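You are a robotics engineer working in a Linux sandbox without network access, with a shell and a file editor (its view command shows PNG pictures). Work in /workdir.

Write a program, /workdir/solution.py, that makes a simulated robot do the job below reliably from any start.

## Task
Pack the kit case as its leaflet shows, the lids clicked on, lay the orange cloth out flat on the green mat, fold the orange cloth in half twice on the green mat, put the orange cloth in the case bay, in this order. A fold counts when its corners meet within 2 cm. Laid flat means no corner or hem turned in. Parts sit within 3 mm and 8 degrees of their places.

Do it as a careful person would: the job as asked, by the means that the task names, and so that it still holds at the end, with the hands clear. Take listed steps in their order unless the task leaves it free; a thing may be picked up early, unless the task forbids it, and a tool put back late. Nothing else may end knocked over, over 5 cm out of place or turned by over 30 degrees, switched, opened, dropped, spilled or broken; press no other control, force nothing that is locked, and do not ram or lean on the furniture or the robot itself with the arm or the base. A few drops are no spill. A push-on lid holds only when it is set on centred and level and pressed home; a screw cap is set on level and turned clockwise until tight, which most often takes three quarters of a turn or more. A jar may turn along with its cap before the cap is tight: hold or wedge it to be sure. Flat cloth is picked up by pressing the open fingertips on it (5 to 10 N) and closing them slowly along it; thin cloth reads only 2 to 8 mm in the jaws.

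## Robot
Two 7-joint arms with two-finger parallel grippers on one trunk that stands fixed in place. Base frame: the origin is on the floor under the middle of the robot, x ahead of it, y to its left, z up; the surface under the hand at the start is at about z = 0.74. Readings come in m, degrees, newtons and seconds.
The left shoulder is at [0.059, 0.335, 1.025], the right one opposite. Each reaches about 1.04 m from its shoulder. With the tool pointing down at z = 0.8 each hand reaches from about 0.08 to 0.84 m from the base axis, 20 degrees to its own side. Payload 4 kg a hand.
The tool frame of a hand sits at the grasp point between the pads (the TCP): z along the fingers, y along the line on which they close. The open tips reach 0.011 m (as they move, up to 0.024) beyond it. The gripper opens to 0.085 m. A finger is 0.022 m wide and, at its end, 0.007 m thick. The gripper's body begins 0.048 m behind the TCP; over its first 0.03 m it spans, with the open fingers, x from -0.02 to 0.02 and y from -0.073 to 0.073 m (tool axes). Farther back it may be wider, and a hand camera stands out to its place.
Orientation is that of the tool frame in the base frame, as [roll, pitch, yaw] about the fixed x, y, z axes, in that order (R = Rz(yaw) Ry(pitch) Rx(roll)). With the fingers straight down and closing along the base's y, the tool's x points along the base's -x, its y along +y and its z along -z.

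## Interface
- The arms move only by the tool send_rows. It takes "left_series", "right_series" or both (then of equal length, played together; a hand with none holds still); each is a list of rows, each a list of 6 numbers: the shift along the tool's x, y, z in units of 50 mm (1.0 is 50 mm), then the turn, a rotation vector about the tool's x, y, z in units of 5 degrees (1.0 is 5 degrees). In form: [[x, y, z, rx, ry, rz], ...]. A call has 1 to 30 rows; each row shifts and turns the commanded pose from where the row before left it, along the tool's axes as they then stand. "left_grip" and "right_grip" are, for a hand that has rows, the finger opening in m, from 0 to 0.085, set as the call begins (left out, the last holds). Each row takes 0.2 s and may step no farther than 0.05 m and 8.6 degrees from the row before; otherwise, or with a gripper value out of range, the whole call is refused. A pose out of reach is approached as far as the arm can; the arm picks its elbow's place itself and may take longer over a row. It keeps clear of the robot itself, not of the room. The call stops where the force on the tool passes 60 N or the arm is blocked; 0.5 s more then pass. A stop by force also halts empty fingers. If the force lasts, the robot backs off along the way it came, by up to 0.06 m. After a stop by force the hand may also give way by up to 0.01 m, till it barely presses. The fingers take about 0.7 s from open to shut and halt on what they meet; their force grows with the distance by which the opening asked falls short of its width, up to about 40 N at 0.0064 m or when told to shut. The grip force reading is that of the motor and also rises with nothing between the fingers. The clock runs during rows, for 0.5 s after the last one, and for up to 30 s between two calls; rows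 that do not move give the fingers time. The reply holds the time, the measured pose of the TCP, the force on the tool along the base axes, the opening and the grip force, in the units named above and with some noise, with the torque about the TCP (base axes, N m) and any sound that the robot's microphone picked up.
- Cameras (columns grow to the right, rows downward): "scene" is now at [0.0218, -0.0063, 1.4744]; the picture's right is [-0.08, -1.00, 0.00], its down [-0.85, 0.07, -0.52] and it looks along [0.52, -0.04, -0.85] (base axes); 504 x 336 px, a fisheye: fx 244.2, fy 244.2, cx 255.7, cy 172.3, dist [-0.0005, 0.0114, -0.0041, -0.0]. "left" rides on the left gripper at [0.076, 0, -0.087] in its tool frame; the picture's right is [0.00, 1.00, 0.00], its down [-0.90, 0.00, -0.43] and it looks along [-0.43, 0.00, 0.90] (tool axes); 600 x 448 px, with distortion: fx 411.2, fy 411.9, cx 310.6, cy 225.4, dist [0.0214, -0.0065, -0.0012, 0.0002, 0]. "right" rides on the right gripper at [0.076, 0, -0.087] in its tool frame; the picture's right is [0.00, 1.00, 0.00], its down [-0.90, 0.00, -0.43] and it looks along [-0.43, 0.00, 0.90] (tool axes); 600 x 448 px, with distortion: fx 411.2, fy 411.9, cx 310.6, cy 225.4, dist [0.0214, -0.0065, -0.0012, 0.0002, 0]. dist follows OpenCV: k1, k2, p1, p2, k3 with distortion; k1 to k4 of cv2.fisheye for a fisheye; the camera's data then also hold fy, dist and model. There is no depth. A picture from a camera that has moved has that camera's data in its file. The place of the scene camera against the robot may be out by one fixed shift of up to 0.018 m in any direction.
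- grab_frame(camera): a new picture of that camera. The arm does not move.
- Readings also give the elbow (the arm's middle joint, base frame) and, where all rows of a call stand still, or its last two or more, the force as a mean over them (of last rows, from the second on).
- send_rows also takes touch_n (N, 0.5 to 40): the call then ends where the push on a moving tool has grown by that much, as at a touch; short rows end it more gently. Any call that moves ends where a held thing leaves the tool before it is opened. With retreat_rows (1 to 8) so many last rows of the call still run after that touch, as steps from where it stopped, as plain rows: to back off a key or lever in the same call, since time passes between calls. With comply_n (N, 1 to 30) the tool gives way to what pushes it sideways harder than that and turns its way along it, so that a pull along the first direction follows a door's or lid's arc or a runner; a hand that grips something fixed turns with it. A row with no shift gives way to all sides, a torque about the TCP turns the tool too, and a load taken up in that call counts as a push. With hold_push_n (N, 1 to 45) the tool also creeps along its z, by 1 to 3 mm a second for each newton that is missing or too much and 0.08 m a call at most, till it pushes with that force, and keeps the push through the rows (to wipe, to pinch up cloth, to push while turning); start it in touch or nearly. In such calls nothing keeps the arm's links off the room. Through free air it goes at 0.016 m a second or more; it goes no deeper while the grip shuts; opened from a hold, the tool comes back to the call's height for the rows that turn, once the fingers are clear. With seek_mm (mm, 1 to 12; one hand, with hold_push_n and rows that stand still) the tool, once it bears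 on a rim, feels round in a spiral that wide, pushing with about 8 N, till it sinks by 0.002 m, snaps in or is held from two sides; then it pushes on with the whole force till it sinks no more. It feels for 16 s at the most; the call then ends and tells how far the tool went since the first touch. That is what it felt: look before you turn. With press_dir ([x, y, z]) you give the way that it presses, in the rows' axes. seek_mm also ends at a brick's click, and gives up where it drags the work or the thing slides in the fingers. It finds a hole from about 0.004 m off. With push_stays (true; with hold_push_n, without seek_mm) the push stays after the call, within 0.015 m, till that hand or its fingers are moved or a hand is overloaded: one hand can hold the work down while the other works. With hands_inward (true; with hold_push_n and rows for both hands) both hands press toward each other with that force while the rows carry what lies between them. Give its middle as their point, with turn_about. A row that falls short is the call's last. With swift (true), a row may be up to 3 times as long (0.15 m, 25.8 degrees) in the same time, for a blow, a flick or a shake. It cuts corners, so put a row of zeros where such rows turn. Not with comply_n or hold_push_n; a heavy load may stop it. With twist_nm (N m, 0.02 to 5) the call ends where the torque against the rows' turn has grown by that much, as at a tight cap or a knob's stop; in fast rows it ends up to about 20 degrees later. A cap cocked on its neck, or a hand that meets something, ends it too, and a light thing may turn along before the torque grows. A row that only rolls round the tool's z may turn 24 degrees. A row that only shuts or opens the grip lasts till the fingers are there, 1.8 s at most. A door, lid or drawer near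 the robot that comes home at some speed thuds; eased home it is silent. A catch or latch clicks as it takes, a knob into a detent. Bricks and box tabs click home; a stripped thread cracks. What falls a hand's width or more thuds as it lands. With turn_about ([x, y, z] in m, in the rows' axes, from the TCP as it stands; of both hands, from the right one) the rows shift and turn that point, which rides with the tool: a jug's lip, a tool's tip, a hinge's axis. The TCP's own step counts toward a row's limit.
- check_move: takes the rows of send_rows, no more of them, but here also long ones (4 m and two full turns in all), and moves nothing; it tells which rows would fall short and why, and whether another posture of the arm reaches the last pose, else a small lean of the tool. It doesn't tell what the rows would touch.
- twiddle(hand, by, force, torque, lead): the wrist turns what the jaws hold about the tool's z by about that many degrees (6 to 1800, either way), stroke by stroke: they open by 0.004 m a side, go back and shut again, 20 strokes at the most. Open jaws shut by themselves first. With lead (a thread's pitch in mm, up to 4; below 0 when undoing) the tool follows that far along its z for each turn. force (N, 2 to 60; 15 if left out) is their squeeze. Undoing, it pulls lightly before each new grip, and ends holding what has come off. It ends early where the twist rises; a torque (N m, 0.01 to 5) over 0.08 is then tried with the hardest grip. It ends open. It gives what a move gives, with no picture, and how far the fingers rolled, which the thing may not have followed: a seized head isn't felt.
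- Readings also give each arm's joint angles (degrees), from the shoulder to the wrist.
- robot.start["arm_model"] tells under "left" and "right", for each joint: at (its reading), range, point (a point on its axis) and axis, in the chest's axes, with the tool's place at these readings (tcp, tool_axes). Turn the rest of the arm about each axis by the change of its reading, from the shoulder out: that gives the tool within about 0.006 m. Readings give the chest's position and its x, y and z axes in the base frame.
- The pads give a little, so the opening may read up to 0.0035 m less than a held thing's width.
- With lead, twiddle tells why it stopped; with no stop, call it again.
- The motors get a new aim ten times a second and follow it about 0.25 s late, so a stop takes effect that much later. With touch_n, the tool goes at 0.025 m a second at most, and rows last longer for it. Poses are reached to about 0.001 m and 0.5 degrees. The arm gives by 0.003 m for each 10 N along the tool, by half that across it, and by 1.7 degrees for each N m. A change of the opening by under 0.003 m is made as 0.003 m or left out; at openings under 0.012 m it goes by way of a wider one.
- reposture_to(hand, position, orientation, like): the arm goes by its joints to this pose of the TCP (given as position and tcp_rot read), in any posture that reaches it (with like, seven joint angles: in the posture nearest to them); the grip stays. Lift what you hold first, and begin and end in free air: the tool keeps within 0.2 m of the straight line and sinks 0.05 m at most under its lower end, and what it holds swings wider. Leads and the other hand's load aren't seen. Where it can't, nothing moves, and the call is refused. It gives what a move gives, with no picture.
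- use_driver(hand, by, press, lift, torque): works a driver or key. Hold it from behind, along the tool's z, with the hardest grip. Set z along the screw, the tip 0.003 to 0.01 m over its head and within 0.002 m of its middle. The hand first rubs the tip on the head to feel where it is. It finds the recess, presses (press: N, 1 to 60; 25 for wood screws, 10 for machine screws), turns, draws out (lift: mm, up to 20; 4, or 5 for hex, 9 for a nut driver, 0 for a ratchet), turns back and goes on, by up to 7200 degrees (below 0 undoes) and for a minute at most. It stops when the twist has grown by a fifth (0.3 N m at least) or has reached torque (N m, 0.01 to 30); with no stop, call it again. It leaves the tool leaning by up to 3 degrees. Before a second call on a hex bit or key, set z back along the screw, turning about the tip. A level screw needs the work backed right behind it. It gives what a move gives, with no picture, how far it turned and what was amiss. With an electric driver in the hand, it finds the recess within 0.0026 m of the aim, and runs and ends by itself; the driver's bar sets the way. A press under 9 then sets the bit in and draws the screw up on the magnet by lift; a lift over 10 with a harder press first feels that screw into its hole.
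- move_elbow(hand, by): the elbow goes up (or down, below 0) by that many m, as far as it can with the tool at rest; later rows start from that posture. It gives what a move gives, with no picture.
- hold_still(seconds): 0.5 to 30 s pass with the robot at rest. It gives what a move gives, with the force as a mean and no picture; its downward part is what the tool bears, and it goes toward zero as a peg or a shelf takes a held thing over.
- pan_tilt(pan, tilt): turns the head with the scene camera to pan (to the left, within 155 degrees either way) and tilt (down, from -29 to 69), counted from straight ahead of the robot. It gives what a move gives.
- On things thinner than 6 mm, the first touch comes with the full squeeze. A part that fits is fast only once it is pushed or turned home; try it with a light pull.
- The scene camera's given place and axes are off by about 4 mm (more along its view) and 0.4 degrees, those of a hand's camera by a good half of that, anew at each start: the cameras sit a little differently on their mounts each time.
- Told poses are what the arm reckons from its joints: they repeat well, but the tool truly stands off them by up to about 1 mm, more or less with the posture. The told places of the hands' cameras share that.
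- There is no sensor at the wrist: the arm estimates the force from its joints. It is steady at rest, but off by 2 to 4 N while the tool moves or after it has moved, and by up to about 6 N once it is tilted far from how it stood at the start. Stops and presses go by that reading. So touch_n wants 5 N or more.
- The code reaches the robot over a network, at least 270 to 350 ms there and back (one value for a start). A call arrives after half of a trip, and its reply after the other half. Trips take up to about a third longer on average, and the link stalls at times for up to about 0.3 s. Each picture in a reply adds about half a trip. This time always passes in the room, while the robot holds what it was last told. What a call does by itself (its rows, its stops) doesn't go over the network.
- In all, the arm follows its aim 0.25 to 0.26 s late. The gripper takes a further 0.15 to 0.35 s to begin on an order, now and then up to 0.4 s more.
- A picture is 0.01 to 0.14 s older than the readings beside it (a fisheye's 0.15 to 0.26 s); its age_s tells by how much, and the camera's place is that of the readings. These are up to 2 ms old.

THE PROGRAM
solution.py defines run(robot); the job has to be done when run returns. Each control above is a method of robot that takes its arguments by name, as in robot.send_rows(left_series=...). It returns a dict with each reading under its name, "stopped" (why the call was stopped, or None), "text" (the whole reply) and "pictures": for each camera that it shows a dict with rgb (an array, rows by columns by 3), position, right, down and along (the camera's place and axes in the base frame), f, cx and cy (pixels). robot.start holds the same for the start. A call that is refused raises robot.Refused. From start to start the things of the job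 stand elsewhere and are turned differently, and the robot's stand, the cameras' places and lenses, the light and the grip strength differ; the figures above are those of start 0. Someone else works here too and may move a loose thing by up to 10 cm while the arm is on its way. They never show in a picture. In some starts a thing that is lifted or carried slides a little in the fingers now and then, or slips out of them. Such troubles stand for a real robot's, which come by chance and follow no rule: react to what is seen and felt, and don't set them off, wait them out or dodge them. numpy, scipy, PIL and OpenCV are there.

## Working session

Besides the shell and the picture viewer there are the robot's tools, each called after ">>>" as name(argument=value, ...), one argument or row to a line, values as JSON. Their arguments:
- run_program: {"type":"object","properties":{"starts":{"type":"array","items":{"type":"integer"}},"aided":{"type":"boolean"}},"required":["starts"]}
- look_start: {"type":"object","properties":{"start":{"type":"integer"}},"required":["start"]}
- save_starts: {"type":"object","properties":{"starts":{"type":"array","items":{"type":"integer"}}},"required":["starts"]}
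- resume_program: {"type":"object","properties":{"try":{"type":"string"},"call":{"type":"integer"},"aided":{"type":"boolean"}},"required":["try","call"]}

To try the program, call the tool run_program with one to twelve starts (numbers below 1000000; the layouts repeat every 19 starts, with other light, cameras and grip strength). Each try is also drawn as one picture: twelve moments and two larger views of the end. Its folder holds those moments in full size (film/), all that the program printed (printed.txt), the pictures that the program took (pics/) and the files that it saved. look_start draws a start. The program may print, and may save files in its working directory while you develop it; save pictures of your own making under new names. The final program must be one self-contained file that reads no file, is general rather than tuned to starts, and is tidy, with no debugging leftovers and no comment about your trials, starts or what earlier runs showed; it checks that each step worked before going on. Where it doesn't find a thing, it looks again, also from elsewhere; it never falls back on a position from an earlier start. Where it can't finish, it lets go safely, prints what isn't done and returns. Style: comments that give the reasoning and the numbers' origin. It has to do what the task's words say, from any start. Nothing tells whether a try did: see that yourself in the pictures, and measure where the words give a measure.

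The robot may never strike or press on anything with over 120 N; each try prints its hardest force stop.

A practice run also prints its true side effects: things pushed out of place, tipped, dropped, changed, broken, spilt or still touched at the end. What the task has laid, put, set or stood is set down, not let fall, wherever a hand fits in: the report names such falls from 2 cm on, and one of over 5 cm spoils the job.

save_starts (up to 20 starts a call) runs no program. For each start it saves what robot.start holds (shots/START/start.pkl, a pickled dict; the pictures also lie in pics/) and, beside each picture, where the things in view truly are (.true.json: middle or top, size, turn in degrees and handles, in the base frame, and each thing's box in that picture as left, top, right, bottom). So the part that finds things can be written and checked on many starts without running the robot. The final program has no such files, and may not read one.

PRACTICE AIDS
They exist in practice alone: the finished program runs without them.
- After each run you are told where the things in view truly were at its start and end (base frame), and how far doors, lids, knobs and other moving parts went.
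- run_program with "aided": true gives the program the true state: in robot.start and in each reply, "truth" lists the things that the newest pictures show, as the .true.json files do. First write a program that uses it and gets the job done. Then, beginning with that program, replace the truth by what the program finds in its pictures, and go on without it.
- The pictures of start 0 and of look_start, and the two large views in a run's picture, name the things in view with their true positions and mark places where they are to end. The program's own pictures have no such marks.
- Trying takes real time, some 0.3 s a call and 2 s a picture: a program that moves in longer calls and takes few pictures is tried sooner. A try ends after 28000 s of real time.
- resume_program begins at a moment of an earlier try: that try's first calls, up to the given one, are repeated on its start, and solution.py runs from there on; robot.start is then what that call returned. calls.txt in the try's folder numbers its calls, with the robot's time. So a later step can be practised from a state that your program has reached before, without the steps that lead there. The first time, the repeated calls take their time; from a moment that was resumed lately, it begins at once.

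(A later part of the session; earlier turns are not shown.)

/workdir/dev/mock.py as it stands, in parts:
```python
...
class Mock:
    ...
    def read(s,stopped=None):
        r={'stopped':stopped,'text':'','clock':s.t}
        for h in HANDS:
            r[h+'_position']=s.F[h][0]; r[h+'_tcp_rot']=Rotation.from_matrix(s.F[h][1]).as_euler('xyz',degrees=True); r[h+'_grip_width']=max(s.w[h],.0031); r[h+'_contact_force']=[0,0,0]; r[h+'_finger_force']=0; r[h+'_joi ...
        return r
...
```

```bash
cd /workdir && ls && wc -l src/*.py solution.py && cat dev/z5.py && python -c "import ast;ast.parse(open('solution.py').read())"
```

```text
__pycache__
dev
pics
runs
shots
solution.py
src
src_042
src_047
src_old_ctx5
src_old_ctx6
start0
v
    63 src/00_head.py
   183 src/10_motion.py
   247 src/20_vision.py
   201 src/25_things.py
    75 src/28_eyes.py
   254 src/30_kit.py
   121 src/35_outline.py
   467 src/40_cloth.py
    27 src/90_main.py
  1680 solution.py
  3318 total
def state():
    o=c.look(); s=o.sheet(); say('SHEET', round(o.area / CLOTH.prod(), 3), s.xy.round(4), round(s.yaw, 1), s.size.round(4), round(s.flaw, 4)); return o,s
c.folds=1
o,s=state(); c.fold(o,s); o,s=state()
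play=arms.play
def spy(paths,grips=None,**k):
    r=play(paths,grips,**k)
    if grips and .012<grips['left']<.04: eyes.look('right')
    return r
for bite,dy in ((.045,0),(.045,-.06)):
    if s.flaw>.02: return
    far=s.xy+(s.size[1]/2-.03,-.089)
    arms.go('right',reachable('right',pose(far+(0,-.11),.86,-270,(0,40))))
    arms.go('right',reachable('right',pose(far+(0,-.085),.778,-270,(0,40))))
    arms.play=spy; pu=c.pick_up
    def pick(h): eyes.look('right'); pu(h); eyes.look('right')
    c.pick_up=pick; c.take_folded(s._replace(xy=s.xy+(0,dy)),bite); arms.play=play; c.pick_up=pu
    arms.go('right',reachable('right',pose(far+(0,-.16),.86,-270,(0,55)))); corners(eyes,'hang','right')
    arms.park(['right'])
    at=lambda x,z:reachable('left',pose(vec(c.edge+x,mat[1]+.07+dy),z,270))
    arms.go('left',at(-.04,.9)); arms.trace('left',[at(-.04,.79),at(.035,.778),at(.14,.765),at(.157,.755)],.12); c.topple(['left']); o,s=state()
```

```bash
cd /workdir && cat src/40_cloth.py
```

```text
# ---------------------------------------------------------------------------------- handling the cloth

JAWS = 0.046                                # less cloth between the pads may be too stiff to buckle up
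BITE = 0.040                                # from a corner to the pinch; nearer, its tip would stay curled
PRESS = 9                                   # newtons on the cloth while the jaws close
RIDGE = {1: 0.0014, 2: 0.0029}              # the least that a ridge of so many layers reads; a hem reads less
WEDGED = 0.007
INSET = 0.016                               # hem to the middle of a finger, which is 22 mm wide
NARROW = CLOTH[0] / 4 - 0.020               # half the spacing of the hands on the folded cloth
Fold = namedtuple('Fold', 'hang half tilt opening allowance aside')
FOLDS = [Fold(CLOTH[0] / 2, CLOTH[1] / 2 - INSET, 0, JAWS, 0.002, 0.03),
         Fold(CLOTH[1] / 2, NARROW, 6, 0.056, 0.004, 0.07)]
CAMERAS_OUT = {'left': 270, 'right': -270}  # hands side by side, jaws closing along x
CAMERAS_AHEAD = {'left': 180, 'right': -180}    # jaws closing along the line between the hands


class Cloth:
    """Spreads, folds and stows the cloth.  All three use one move: pinch it at two points, let it
    hang from them so that its own weight straightens it, and lay it down trailing behind them.
    """

    def __init__(self, arms, eyes, mat, case):
        self.arms, self.eyes, self.mat, self.case = arms, eyes, mat, case
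        self.edge = mat[0] - MAT[0] / 2 - 0.015         # the bench ends just before the mat
        self.plan = Plan((self.edge, mat[1] - 0.32), mat + vec(0.30, 0.32), 0.001)
        self.missed = []                                # corners that could not be pinched
        self.folds = 0
        self.start_afresh()

    def start_afresh(self, draped=()):
        """Forget what was tried.  Sides and corners are noted by their inward bearings."""
        self.draped, self.last_gain, self.best_area = list(draped), 0, 0

    # ---- looking

    def outline(self, views, plan):
        return Outline(views, [view.colour('cloth') * ~self.case.covers(view) for view in views], plan)

    def look(self):
        """From over the mat, and from further places while some or all of the cloth is out of view."""
        self.arms.rise(HANDS, 0.82)
        self.arms.move({'left': self.arms.rest('left'), 'right': self.eyes.above('right', self.mat)},
                       dict.fromkeys(HANDS, WIDE), speed=0.24, settle=1)
        self.arms.keep_posture('left')
        views, outline = [self.eyes.look('right')], None
        for shift in ((-0.12, -0.12), (-0.12, 0.12), (0.08, 0)):
            place = self.mat + shift
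            with contextlib.suppress(Trouble):
                outline = self.outline(views, self.plan)
                hidden = outline.points[outline.cut_off & (outline.points[:, 0] > self.edge + 0.005)]
                if not len(hidden):
                    break
                place = np.clip(hidden[len(hidden) // 2], self.mat - 0.12, self.mat + 0.12)
            views.append(self.eyes.overhead('right', place))
        return outline or self.outline(views, self.plan)

    def on_mat(self, sheet):
        corners = sheet.xy + turned(rectangle(sheet.size), sheet.yaw)
        return (abs(corners - self.mat) < MAT / 2).all()

    def lies_as(self, sheet, size, flaw):
        return self.on_mat(sheet) and sheet.flaw < flaw and abs(sheet.size - size).max() < 0.012

    # ---- moves

    def press_on(self, spots, opening):
        self.arms.move({hand: shifted(p, z=0.02) for hand, p in spots.items()},
                       dict.fromkeys(spots, opening), speed=0.12)
        for hand, p in spots.items():
            self.arms.go(hand, shifted(p, z=-0.01), speed=0.025, touch_n=5)
        self.arms.play({hand: [self.arms.pose(hand)] * 3 for hand in spots}, hold_push_n=PRESS)

    def pick_up(self, hands):
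        self.arms.move({hand: shifted(self.arms.pose(hand), z=0.015) for hand in hands},
                       dict.fromkeys(hands, 0), speed=0.05)
        say('GRIP', [self.arms.width(hand) for hand in hands])
        self.check_hold(hands)

    def check_hold(self, hands):
        for hand in hands:
            if not RIDGE[1] < self.arms.width(hand) < 0.02:
                raise Trouble(f'the {hand} hand does not hold the cloth')

    def pinch(self, spots, opening=JAWS, layers=1):
        """The slow closing under pressure leaves the grip loose, so the last of it is a plain one.

        Of two layers the lower would stay behind once the ridge is narrow, so the fingers then
        rise off the cloth and squeeze the ridge from its sides.  If the pinch caught too little,
        they open under pressure, which smooths the ridge out again.
        """
        arms = self.arms
        self.press_on(spots, opening)
        arms.hold(dict.fromkeys(spots, 0.009 if layers == 1 else opening / 2), 2, hold_push_n=PRESS)
        if layers > 1:
            arms.move({hand: shifted(arms.pose(hand), z=0.0055) for hand in spots})
        arms.hold(dict.fromkeys(spots, 0), 2)
        for push in (0.005, -0.005):
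            # A flat-topped ridge may wedge itself between the pads.  Met off-centre, it tips over.
            wedged = [hand for hand in spots if layers > 1 and arms.width(hand) > WEDGED]
            if wedged:
                say('GRIP wedged', [arms.width(hand) for hand in spots])
                poses = {hand: arms.pose(hand) for hand in wedged}
                arms.hold(dict.fromkeys(wedged, 0.024), 2)
                arms.move({hand: shifted(p, (push, 0)) for hand, p in poses.items()})
                arms.hold(dict.fromkeys(wedged, 0), 2)
                arms.move(poses)
        if min(map(arms.width, spots)) < RIDGE[layers]:
            say('GRIP thin', [arms.width(hand) for hand in spots])
            arms.hold(dict.fromkeys(spots, opening + 0.004), 3, hold_push_n=PRESS)
            raise Trouble('the pinch caught too little')
        self.pick_up(spots)

    def come_over(self, at, opening):
        """To 6 cm over a pair of spots.  at(z, wider) gives it; the hands come in wide apart."""
        self.arms.move({hand: reachable(hand, p) for hand, p in at(0.89, 0.035).items()},
                       dict.fromkeys(HANDS, opening), speed=0.24)
        line = unit((at(TABLE, 0)['left'] - at(TABLE, 0)['right'])[:2])
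        spots = {hand: reachable(hand, p, line if opening else None) for hand, p in at(TABLE, 0).items()}
        self.arms.move({hand: reachable(hand, shifted(p, z=0.06)) for hand, p in spots.items()})
        return spots

    def let_go(self, hands=HANDS):
        arms = self.arms
        arms.hold({hand: np.clip(arms.width(hand), 0.03, WIDE) for hand in hands}, 2)
        arms.move({hand: reachable(hand, shifted(arms.pose(hand), (0.01, 0), 0.075)) for hand in hands}, speed=0.1)

    @staticmethod
    def pair(xy, z, half, across=90, tilt=0, yaws=CAMERAS_OUT):
        """The hands at the ends of a level bar that points from the right one to the left one.

        They turn with the bar, and tilt away from each other to make room for their wrists.
        """
        way = heading(across)
        return {hand: pose(xy + SIDE[hand] * half * way, z, yaws[hand] + across - 90, -SIDE[hand] * lean * way)
                for hand, lean in zip(HANDS, np.broadcast_to(tilt, 2))}

    @staticmethod
    def room_tilt(half):
        """The tilt that keeps two grippers apart, however they are turned."""
        return np.interp(half, [0.05, 0.07], [18, 10])

    def carry(self, *stops, speed=0.15, settle=0, **options):
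        """Through these pairs of poses.  The bar turns about its middle, so it keeps its length."""
        def as_bar(pair):
            left, right = pair['left'], pair['right']
            span = left[:2] - right[:2]
            return vec(*(left + right)[:2] / 2, 90 + wrap(bearing(span) - 90), norm(span) / 2, *left[2:], *right[2:])

        def as_pair(bar):
            end = bar[3] * heading(bar[2])
            return {'left': reachable('left', vec(*bar[:2] + end, *bar[4:8])),
                    'right': reachable('right', vec(*bar[:2] - end, *bar[8:]))}

        path = [{hand: self.arms.pose(hand) for hand in HANDS}]
        for first, last in itertools.pairwise(map(as_bar, path + list(stops))):
            fine = [as_pair(first + share * (last - first)) for share in np.linspace(0, 1, 7)]
            count = max(sum(rows_between(a[hand], b[hand], speed) for a, b in itertools.pairwise(fine))
                        for hand in HANDS)
            path += [as_pair(first + share * (last - first))
                     for share in np.linspace(0, 1, max(int(np.ceil(count)), 1) + 1)[1:]]
        path = path[1:] + path[-1:] * settle
        return self.arms.play({hand: [pair[hand] for pair in path] for hand in HANDS}, **options)

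    @staticmethod
    def slope(start, end, top, bottom):
        """Places and heights for laying down what hangs.  The caller makes the way about 7 cm
        longer than the cloth, so that it trails and stays straight.
        """
        return [(end + left * (start - end), bottom + (top - bottom) * left ** 1.15)
                for left in np.linspace(1, 0, 9)]

    def draw_over_edge(self, y, half, hang, end, tilt=10, yaws=CAMERAS_OUT, low=0.765):
        """Hang the cloth before the bench and draw it up over the edge, which strokes it flat."""
        def at(x, z):
            return self.pair(vec(self.edge + x, y), z, half, 90, tilt, yaws)

        self.check_hold(HANDS)
        self.carry(at(-0.04, TABLE + hang + 0.015))
        self.carry(at(-0.04, min(TABLE + hang / 3, 0.85)), at(0.035, low + 0.013), speed=0.14)
        self.carry(at(end - 0.015, low), speed=0.12)

    def slide(self, outline, xy, across, stops):
        """Press on the cloth at two points of the line through xy, and slide xy through the stops.

        Shut fingertips grip the cloth better than the mat does, so it goes along with them.  A stop
        is a place and the line's bearing there.  On the way the fingers part a little, against ripples.
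        """
        offset, half = outline.chord(xy, across)
        half = np.clip(half, 0.06, 0.105)
        tilt = np.interp(half, [0.06, 0.10], [15, 0])

        def at(xy, across, z, wider):
            return self.pair(xy + offset * heading(across), z, half + wider, across, tilt, CAMERAS_AHEAD)

        self.press_on(self.come_over(functools.partial(at, xy, across), 0), 0)
        for count, stop in enumerate(stops, 1):
            self.carry(at(*stop, TABLE, 0.003 * count), speed=0.07, settle=1, hold_push_n=PRESS)
        self.arms.rise(HANDS, 0.82, speed=0.1)

    # ---- spreading

    @staticmethod
    def grip_on(hand, corner, depth):
        """Where to pinch a corner: best along its bisector.  Both fingers have to touch, so the hand
        can lean only about the line on which they close; it is turned where that would not reach.
        """
        def grip(turn):
            yaw = 180 * SIDE[hand] + wrap(CAMERAS_OUT[hand] + corner.inward + turn - 180)
            p = pose(corner.xy + depth * heading(corner.inward), TABLE, yaw)
            if yaw_room(hand, p) < 20:
                p[3] -= 180 * np.sign(p[3] - 180 * SIDE[hand])
            return reachable(hand, p, along=heading(p[3]))

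        return min(map(grip, (0, 30, -30, 60, -60, 90)), key=lambda p: max(norm(p[4:]), 15))

    def choose_corners(self, outline, laid):
        """The two points most likely to be the ends of one side, one for each hand."""
        corners = [corner for corner in outline.corners() if self.case.distance(corner.xy) > 0.03]
        if len(corners) < 2:
            raise Trouble('the cloth shows no two corners')
        if laid:
            # What hung lowest came over the edge last, and the lowest point is always a corner.
            corners.sort(key=lambda corner: corner.xy[0])
            corners[0] = corners[0]._replace(score=0.5 + corners[0].score / 2)

        @functools.cache
        def promise(hand, index):
            corner = corners[index]
            misses = sum(norm(corner.xy - place) < 0.025 for place in self.missed)
            lean = norm(reachable(hand, pose(corner.xy, TABLE, 0))[4:])
            return corner.score * 0.4 ** misses / (1 + (lean / 22) ** 4)

        def worth(indices):
            left, right = (corners[index] for index in indices)
            line = outline.between(left, right)
            length, run, notch = line[-1, 0], len(line) * 0.001, line[:, 1].max()
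            across = wrap(bearing(left.xy - right.xy) - 75)
            # The hands need room, and neither arm can reach over the other.
            value = promise('left', indices[0]) * promise('right', indices[1])
            value /= (1 + (across / 80) ** 8) * (1 + (0.105 / length) ** 12)
            if length > 0.93 * run and any(-0.04 < length - side < 0.01 for side in CLOTH):
                return 2 * value
            # A long way round passes another corner, and at a notch two different hems cross.
            return value / (1 + (run / 0.28) ** 4) / (1 + (notch / 0.05) ** 2)

        best = max(itertools.permutations(range(len(corners)), 2), key=worth)
        say('PAIR', [(corners[i].xy.round(3), round(corners[i].inward), round(corners[i].score, 2)) for i in best], round(worth(best), 2))
        return {hand: corners[index] for hand, index in zip(HANDS, best)}

    def take_corner(self, hand, corner):
        """Look at the corner from close by, since each pinch draws the cloth along."""
        for depth in (BITE, BITE + 0.008):
            self.arms.rise([hand], TABLE + 0.075)
            view = self.eyes.look_from(hand, shifted(self.grip_on(hand, corner, depth), z=0.085), JAWS)
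            near = self.outline([view], Plan(corner.xy - 0.09, corner.xy + 0.09, 0.0005)).corners()
            near = [(found.score / (1 + (norm(found.xy - corner.xy) / 0.025) ** 2), found) for found in near]
            likeness, found = max(near, key=lambda entry: entry[0], default=(0, None))
            if likeness < 0.08:
                break
            corner = found
            say('CORNER', hand, corner.xy.round(4), round(corner.inward), round(corner.score, 2))
            with contextlib.suppress(Trouble):
                return self.pinch({hand: self.grip_on(hand, corner, depth)})
            self.let_go([hand])
        self.missed.append(corner.xy)
        raise Trouble(f'the {hand} hand did not get its corner')

    def spread(self, corners):
        """Take two corners, pull the hem between them taut and lay the cloth from the edge on."""
        arms = self.arms

        def span():
            return arms.pose('left')[:2] - arms.pose('right')[:2]

        self.take_corner('right', corners['right'])
        here = arms.pose('right')
        toward = corners['left'].xy - here[:2]
        # To make room the hand leans away; a step aside would drag the other corner along.
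        lean = np.interp(norm(toward), [0.13, 0.28], [38, 0]) * unit(unit(toward) + vec(0, 0.5))
        arms.go('right', reachable('right', pose(here[:2], here[2], here[3], lean)))
        self.take_corner('left', corners['left'])
        self.missed = []
        turn = wrap(90 - bearing(span()))
        yaws = {hand: SIDE[hand] * np.clip(SIDE[hand] * (arms.pose(hand)[3] + turn), 60, 275) for hand in HANDS}
        middle, half = vec(self.edge + 0.12, self.mat[1]), norm(span()) / 2

        def aloft(half):
            return self.pair(middle, TABLE + CLOTH[0] + 0.015, half, 90, self.room_tilt(half) + 3, yaws)

        self.carry({hand: shifted(arms.pose(hand), z=0.07) for hand in HANDS},
                   aloft(max(half - 0.003, 0.05)), settle=1)
        self.check_hold(HANDS)
        self.carry(aloft(norm(CLOTH) / 2 - 0.012), speed=0.015, touch_n=5)
        half = norm(span()) / 2 - 0.001
        say('SPAN', round(2 * half, 3), [arms.width(hand) for hand in HANDS], [round(y) for y in yaws.values()])
        # The wider it is held, the less of it hangs: the long side, down to 21 cm from a diagonal.
        end = 0.02 + np.interp(2 * half, [CLOTH[1], norm(CLOTH)], [CLOTH[0], 0.24])
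        tilt = self.room_tilt(half)
        self.draw_over_edge(middle[1], half, CLOTH[0], end, tilt, yaws)
        # Let go under tension, it would jump.
        self.carry(self.pair(vec(self.edge + end, middle[1]), TABLE + 0.008, 0.98 * half, 90, tilt, yaws),
                   speed=0.1, settle=1)
        self.let_go()
        self.folds = 0
        self.start_afresh([0])

    def note_turn(self, angle):
        self.draped = [wrap(inward + angle) for inward in self.draped]

    def turn(self, outline, angle):
        """Turn the cloth about its middle and bring that to the mat's."""
        self.slide(outline, outline.middle, 90 - angle / 2, [(self.mat - vec(0.03, 0), 90 + angle / 2)])
        self.note_turn(angle)

    def drape(self, outline, inward):
        """Push the near part over the bench's edge and draw it back, pinned down all the while.

        Hanging, whatever was turned in falls open, and the edge strokes it flat on the way back.
        """
        rear = ((outline.points - outline.middle) @ heading(inward)).max()
        back = self.edge + 0.045 + CLOTH[0] - 0.55 * rear
        self.draped.append(inward)
        self.slide(outline, outline.middle + 0.45 * rear * heading(inward), inward + 90,
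                   [(vec(x, self.mat[1]), 90) for x in (self.edge + 0.03, back)])
        self.note_turn(-inward)

    def flatten(self, outline, sheet):
        """Take the next step toward a flat cloth.  False if none is needed."""
        def count(noted, flaw, within=45):
            return sum(abs(wrap(flaw.inward - inward)) < within for inward in noted)

        share = outline.area / CLOTH.prod()
        if share > self.best_area + 0.02:
            self.best_area, self.last_gain = share, max(len(self.draped) - 1, 0)
        sides, corners = outline.flaws(sheet)
        say('FLAWS', [(round(f.inward), round(f.missing * 1000)) for f in sides + corners], np.round(self.draped), self.last_gain)
        # A blunt corner may be turned in.  If it stays so after a drape, it is only puckered.
        unproven = [corner.inward for corner in corners
                    if corner.missing > 0.007 and not count(self.draped, corner, 70) or corner.missing > 0.014]
        sides = [side for side in sides if (side.missing > 0.008 or count(unproven, side, 70))
                 and not count(self.draped[self.last_gain:], side)]
        if share > 0.5 and sides:
            inward = min(sides, key=lambda side: abs(side.inward) + 200 * count(self.draped, side)).inward
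            if abs(inward) < 30:
                self.drape(outline, inward)
            else:
                self.turn(outline, -inward if abs(inward) < 110 else -90 * np.sign(inward))
        elif sheet.flaw > 0.02 or (sheet.size < CLOTH - 0.010).any():
            self.spread(self.choose_corners(outline, bool(self.draped)))
        elif abs(sheet.yaw) > 20 or not self.on_mat(sheet):
            self.turn(outline, -sheet.yaw)
        else:
            return False
        return True

    # ---- folding

    def topple(self, hands):
        """Open, and sweep the standing ridge over with the rear fingers."""
        arms = self.arms
        arms.hold(dict.fromkeys(hands, 0.025), 2)
        arms.move({hand: reachable(hand, shifted(arms.pose(hand), (0.04, 0), 0.004), vec(1, 0)) for hand in hands},
                  speed=0.04)
        arms.rise(hands, 0.82)

    def fold(self, outline, sheet):
        """Lifted by its middle the cloth hangs in two equal halves, and is laid down so.

        The half that comes to lie below goes the longer way round the bend at the fingertips, so
        it is given that much more.
        """
        step = FOLDS[self.folds]
        xy, across = outline.halving_line(sheet, sheet.yaw)
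        xy = xy - step.allowance / 2 * heading(sheet.yaw)
        self.pinch(self.come_over(lambda z, wider: self.pair(xy, z, step.half + wider, across, step.tilt),
                                  step.opening), step.opening, self.folds + 1)
        self.folds += 1
        self.carry(self.pair(xy, TABLE + step.hang + 0.03, step.half, across, step.tilt))
        end = vec(self.edge + step.hang + 0.03, self.mat[1] + step.aside)
        self.draw_over_edge(end[1], step.half, step.hang, step.hang + 0.01, step.tilt)
        self.carry({hand: reachable(hand, p - vec(0, 0, 0, 0, 35, 0), vec(1, 0))
                    for hand, p in self.pair(end, 0.755, step.half, 90, step.tilt).items()}, speed=0.1, settle=1)
        self.topple(HANDS)

    # ---- stowing

    def take_folded(self, sheet, bite=0.045):
        """Take all four layers by the far edge, which is the fold.

        A pinch from both sides would lift the top layers only.  So the near finger pins the pile
        down and stays, while the far one ploughs under its edge: the hand follows the closing.
        """
        arms, across = self.arms, 90 + wrap(sheet.yaw - 90, 180)
        way, opening = heading(across - 90), bite + 0.006
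        xy = sheet.xy + way * (sheet.size[1] / 2 - bite + opening / 2)
        spot = reachable(PACKER, pose(xy, TABLE, across + 180, -2 * way), heading(across))
        arms.go(PACKER, reachable(PACKER, shifted(spot, z=0.08)), opening)
        self.press_on({PACKER: spot}, opening)
        for width in np.linspace(opening, 0, 6)[1:]:
            arms.play({PACKER: [shifted(arms.pose(PACKER), -way * opening / 10)]}, {PACKER: width})
        arms.hold({PACKER: 0}, 2)
        self.pick_up([PACKER])
        arms.go(PACKER, reachable(PACKER, pose(xy, 0.93, across + 180)), speed=0.12)

    def stow(self, sheet):
        """Draw the folded cloth in over the lids, as over the bench's edge before."""
        def at(x, z):
            return reachable(PACKER, pose(self.case.at(vec(x, 0)), z, 270 + self.case.yaw))

        self.arms.park(['right'])
        self.take_folded(sheet)
        self.arms.go(PACKER, at(-0.145, 0.93), speed=0.15)
        self.arms.trace(PACKER, [at(-0.14, 0.86), at(-0.10, 0.825), at(-0.04, 0.815)], 0.1)
        self.arms.trace(PACKER, [at(0.0, 0.79), at(0.035, 0.765), at(0.067, 0.757)], 0.06)
        self.let_go([PACKER])

    def in_bay(self):
        """The outline of the cloth on the case, whose wood has its hue but only half its saturation."""
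        view = self.eyes.overhead('left', self.case.xy, WIDE)
        mask = cv2.morphologyEx(view.colour('cloth') * (view.saturation > 0.6), cv2.MORPH_OPEN, np.ones((5, 5)))
        return Outline([view], [mask], Plan(self.case.xy - 0.2, self.case.xy + 0.2, 0.001), TABLE + 0.015)

    def stowed(self, outline):
        sheet = outline.sheet()
        say('BAY', sheet.size.round(4), round(sheet.flaw, 4), (abs(self.case.local(outline.points) - BAY_MIDDLE) - BAY / 2).max(0).round(4))
        return ((abs(self.case.local(outline.points) - BAY_MIDDLE) < BAY / 2 + 0.003).all()
                and abs(sheet.size - CLOTH / 2).max() < 0.015 and sheet.flaw < 0.02)

    def put_down(self):
        """Whatever hangs in a hand is laid on the mat before the fingers open."""
        arms = self.arms
        holding = [hand for hand in HANDS if 0.0005 < arms.width(hand) < 0.015]
        if holding and max(arms.pose(hand)[2] for hand in holding) > 0.785:
            half = max(norm(arms.pose('left')[:2] - arms.pose('right')[:2]) / 2, 0.05)
            yaws, tilt = {hand: arms.pose(hand)[3] for hand in HANDS}, self.room_tilt(half)
            arms.rise(HANDS, 1.0)
            self.carry(self.pair(self.mat - vec(0.08, 0), 1.0, half, 90, tilt, yaws),
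                       self.pair(self.mat + vec(0.08, 0), 0.76, half, 90, tilt, yaws))
        self.let_go()

    def finish(self):
        """Look, and do the step that comes after what is seen; a failed one is thereby repeated."""
        for _ in range(60):
            outline = self.look()
            sheet = outline.sheet()
            say('SHEET', round(outline.area / CLOTH.prod(), 3), sheet.xy.round(4), round(sheet.yaw, 1), sheet.size.round(4), round(sheet.flaw, 4))
            try:
                if self.folds == 2 and self.lies_as(sheet, CLOTH / 2, 0.016):
                    self.stow(sheet)
                    if self.stowed(self.in_bay()):
                        return
                    raise SystemExit('dev stop')
                elif self.folds and self.lies_as(sheet, vec(CLOTH[1], CLOTH[0] / 2), 0.016):
                    if abs(sheet.yaw) > 20:
                        self.turn(outline, -sheet.yaw % 180 if abs(sheet.yaw) > 70 else -sheet.yaw)
                    else:
                        self.fold(outline, sheet)
                elif self.folds:
                    raise SystemExit('dev stop')
                elif not self.flatten(outline, sheet):
                    self.fold(outline, sheet)
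            except Trouble as trouble:
                say('TROUBLE', trouble)
                self.put_down()
        raise Trouble('the cloth does not come right')
```

>>> resume_program(
  try="042_start57",
  call=292,
  aided=true,
)

```text
start 57: the program ran to its end; ended at 680 s after 32 calls; force stops 0; side effects: none; picture: runs/051_start57/film.png
truly, at the start (base frame, m): red parts pot middle [0.435, 0.073, 0.761], turned -96.0 degrees; yellow parts pot middle [0.439, 0.249, 0.761], turned -89.0 degrees; blue parts pot middle [0.419, 0.152, 0.761], turned -117.0 degrees; dark pusher middle [0.341, 0.055, 0.768], turned -179.0 degrees; red pot lid middle [0.346, 0.214, 0.748], turned 1.0 degrees; yellow pot lid middle [0.42, -0.093, 0.748], turned -145.0 degrees; blue pot lid middle [0.358, 0.3, 0.748], turned 106.0 degrees; orange cloth middle [0.657, -0.2, 0.758], its own corners [[0.542, -0.182, 0.741], [0.614, -0.3, 0.741], [0.774, -0.268, 0.741], [0.694, -0.141, 0.741]], 33% lying open; green mat top [0.535, -0.215, 0.74], turned -90.0 degrees; case bay top [0.621, 0.15, 0.746], turned -90.0 degrees; kit case middle [0.595, 0.15, 0.755], turned -90.0 degrees; black lock pack middle [0.495, 0.42, 0.748], turned -86.0 degrees; red lock pack middle [0.605, 0.42, 0.748], turned -93.0 degrees
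truly, at the end (base frame, m): red parts pot middle [0.506, 0.233, 0.767], turned -164.0 degrees; yellow parts pot middle [0.506, 0.173, 0.767], turned 171.0 degrees; blue parts pot middle [0.506, 0.113, 0.767], turned -176.0 degrees; dark pusher middle [0.506, 0.058, 0.774], turned -179.0 degrees; red pot lid middle [0.506, 0.233, 0.79], turned 1.0 degrees; yellow pot lid middle [0.506, 0.173, 0.79], turned -144.0 degrees; blue pot lid middle [0.506, 0.113, 0.79], turned 106.0 degrees; orange cloth middle [0.404, -0.125, 0.753], its own corners [[0.342, -0.213, 0.742], [0.35, -0.216, 0.743], [0.347, -0.141, 0.741], [0.395, -0.166, 0.742]], 26% lying open; green mat top [0.535, -0.215, 0.74], turned -90.0 degrees; case bay top [0.621, 0.149, 0.746], turned -90.0 degrees; black lock pack middle [0.495, 0.42, 0.748], turned -86.0 degrees; red lock pack middle [0.605, 0.42, 0.748], turned -93.0 degrees; brown mailer right inner wall middle [0.555, 0.521, 0.741], turned to 0.0 degrees (shut 90.0, open 0.0); brown mailer right front ear middle [0.468, 0.6, 0.741], turned to -0.0 degrees (shut 90.0, open 0.0); brown mailer right outer wall middle [0.555, 0.59, 0.741], turned to -0.0 degrees (shut 90.0, open 0.0); kit case middle [0.595, 0.149, 0.755], turned -90.0 degrees
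truly, parts that move: brown mailer right inner wall turns from 90 (shut) to 0 (open) degrees: 0 at the start, 0 to 0 on the way, 0 at the end; brown mailer right front ear turns from 90 (shut) to 0 (open) degrees: -0 at the start, -0 to -0 on the way, -0 at the end; brown mailer right outer wall turns from 90 (shut) to 0 (open) degrees: -0 at the start, -0 to -0 on the way, -0 at the end
```

```bash
cd /workdir && python dev/off.py 051; grep -E '^(GRIP|TROUBLE|SHEET|NOTE|.*SHEET|.*GRIP)' runs/051_start57/log.txt | cut -c1-200; ls runs/051_start57/pics | tail -30; tail -40 runs/051_start57/calls.txt | cut -c1-200
```

```text
051_start57 2 F1 size [259. 179.] flaw 4 0:(1,3,z2) 3:(3,1,z1) 1:(3,-0,z2) 2:(1,7,z1)
051_start57 32 F2 size [181. 122.] flaw 32 0:(9,-1,z2) 3:(61,47,z2) 1:(7,8,z3) 2:(81,-3,z1)
SHEET 0.516 [ 0.4668 -0.1498] 3.5 [0.2594 0.179 ] 0.0043
GRIP wedged [0.0096, 0.0104]
GRIP wedged [0.0085, 0.0104]
GRIP [0.0085, 0.0107]
SHEET 0.248 [ 0.4114 -0.1379] 84.3 [0.181  0.1218] 0.0315
339_right.json
339_right.png
341_right.json
341_right.png
370_right.json
370_right.png
372_right.json
372_right.png
285 607.2 s send_rows
286 608.4 s send_rows
287 610.2 s send_rows
288 611.9 s send_rows
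289 615.1 s send_rows
290 615.4 s grab_frame
291 617.9 s send_rows
292 618.2 s grab_frame
293 620.2 s send_rows
294 620.5 s grab_frame
295 625.0 s send_rows
296 627.2 s send_rows
297 628.6 s send_rows
298 630.7 s send_rows
299 632.9 s send_rows
300 634.3 s send_rows
301 637.0 s send_rows
302 638.8 s send_rows
303 641.7 s send_rows
304 643.8 s send_rows
305 644.9 s send_rows
306 646.8 s send_rows
307 647.8 s send_rows
308 650.3 s send_rows
309 651.3 s send_rows
310 654.0 s send_rows
311 655.1 s send_rows
312 656.3 s send_rows
313 658.2 s send_rows
314 660.6 s send_rows
315 663.0 s send_rows
316 664.8 s send_rows
317 666.9 s send_rows
318 668.5 s send_rows
319 670.5 s send_rows
320 671.8 s send_rows
321 676.6 s send_rows
322 676.9 s grab_frame
323 679.5 s send_rows
324 679.9 s grab_frame
```

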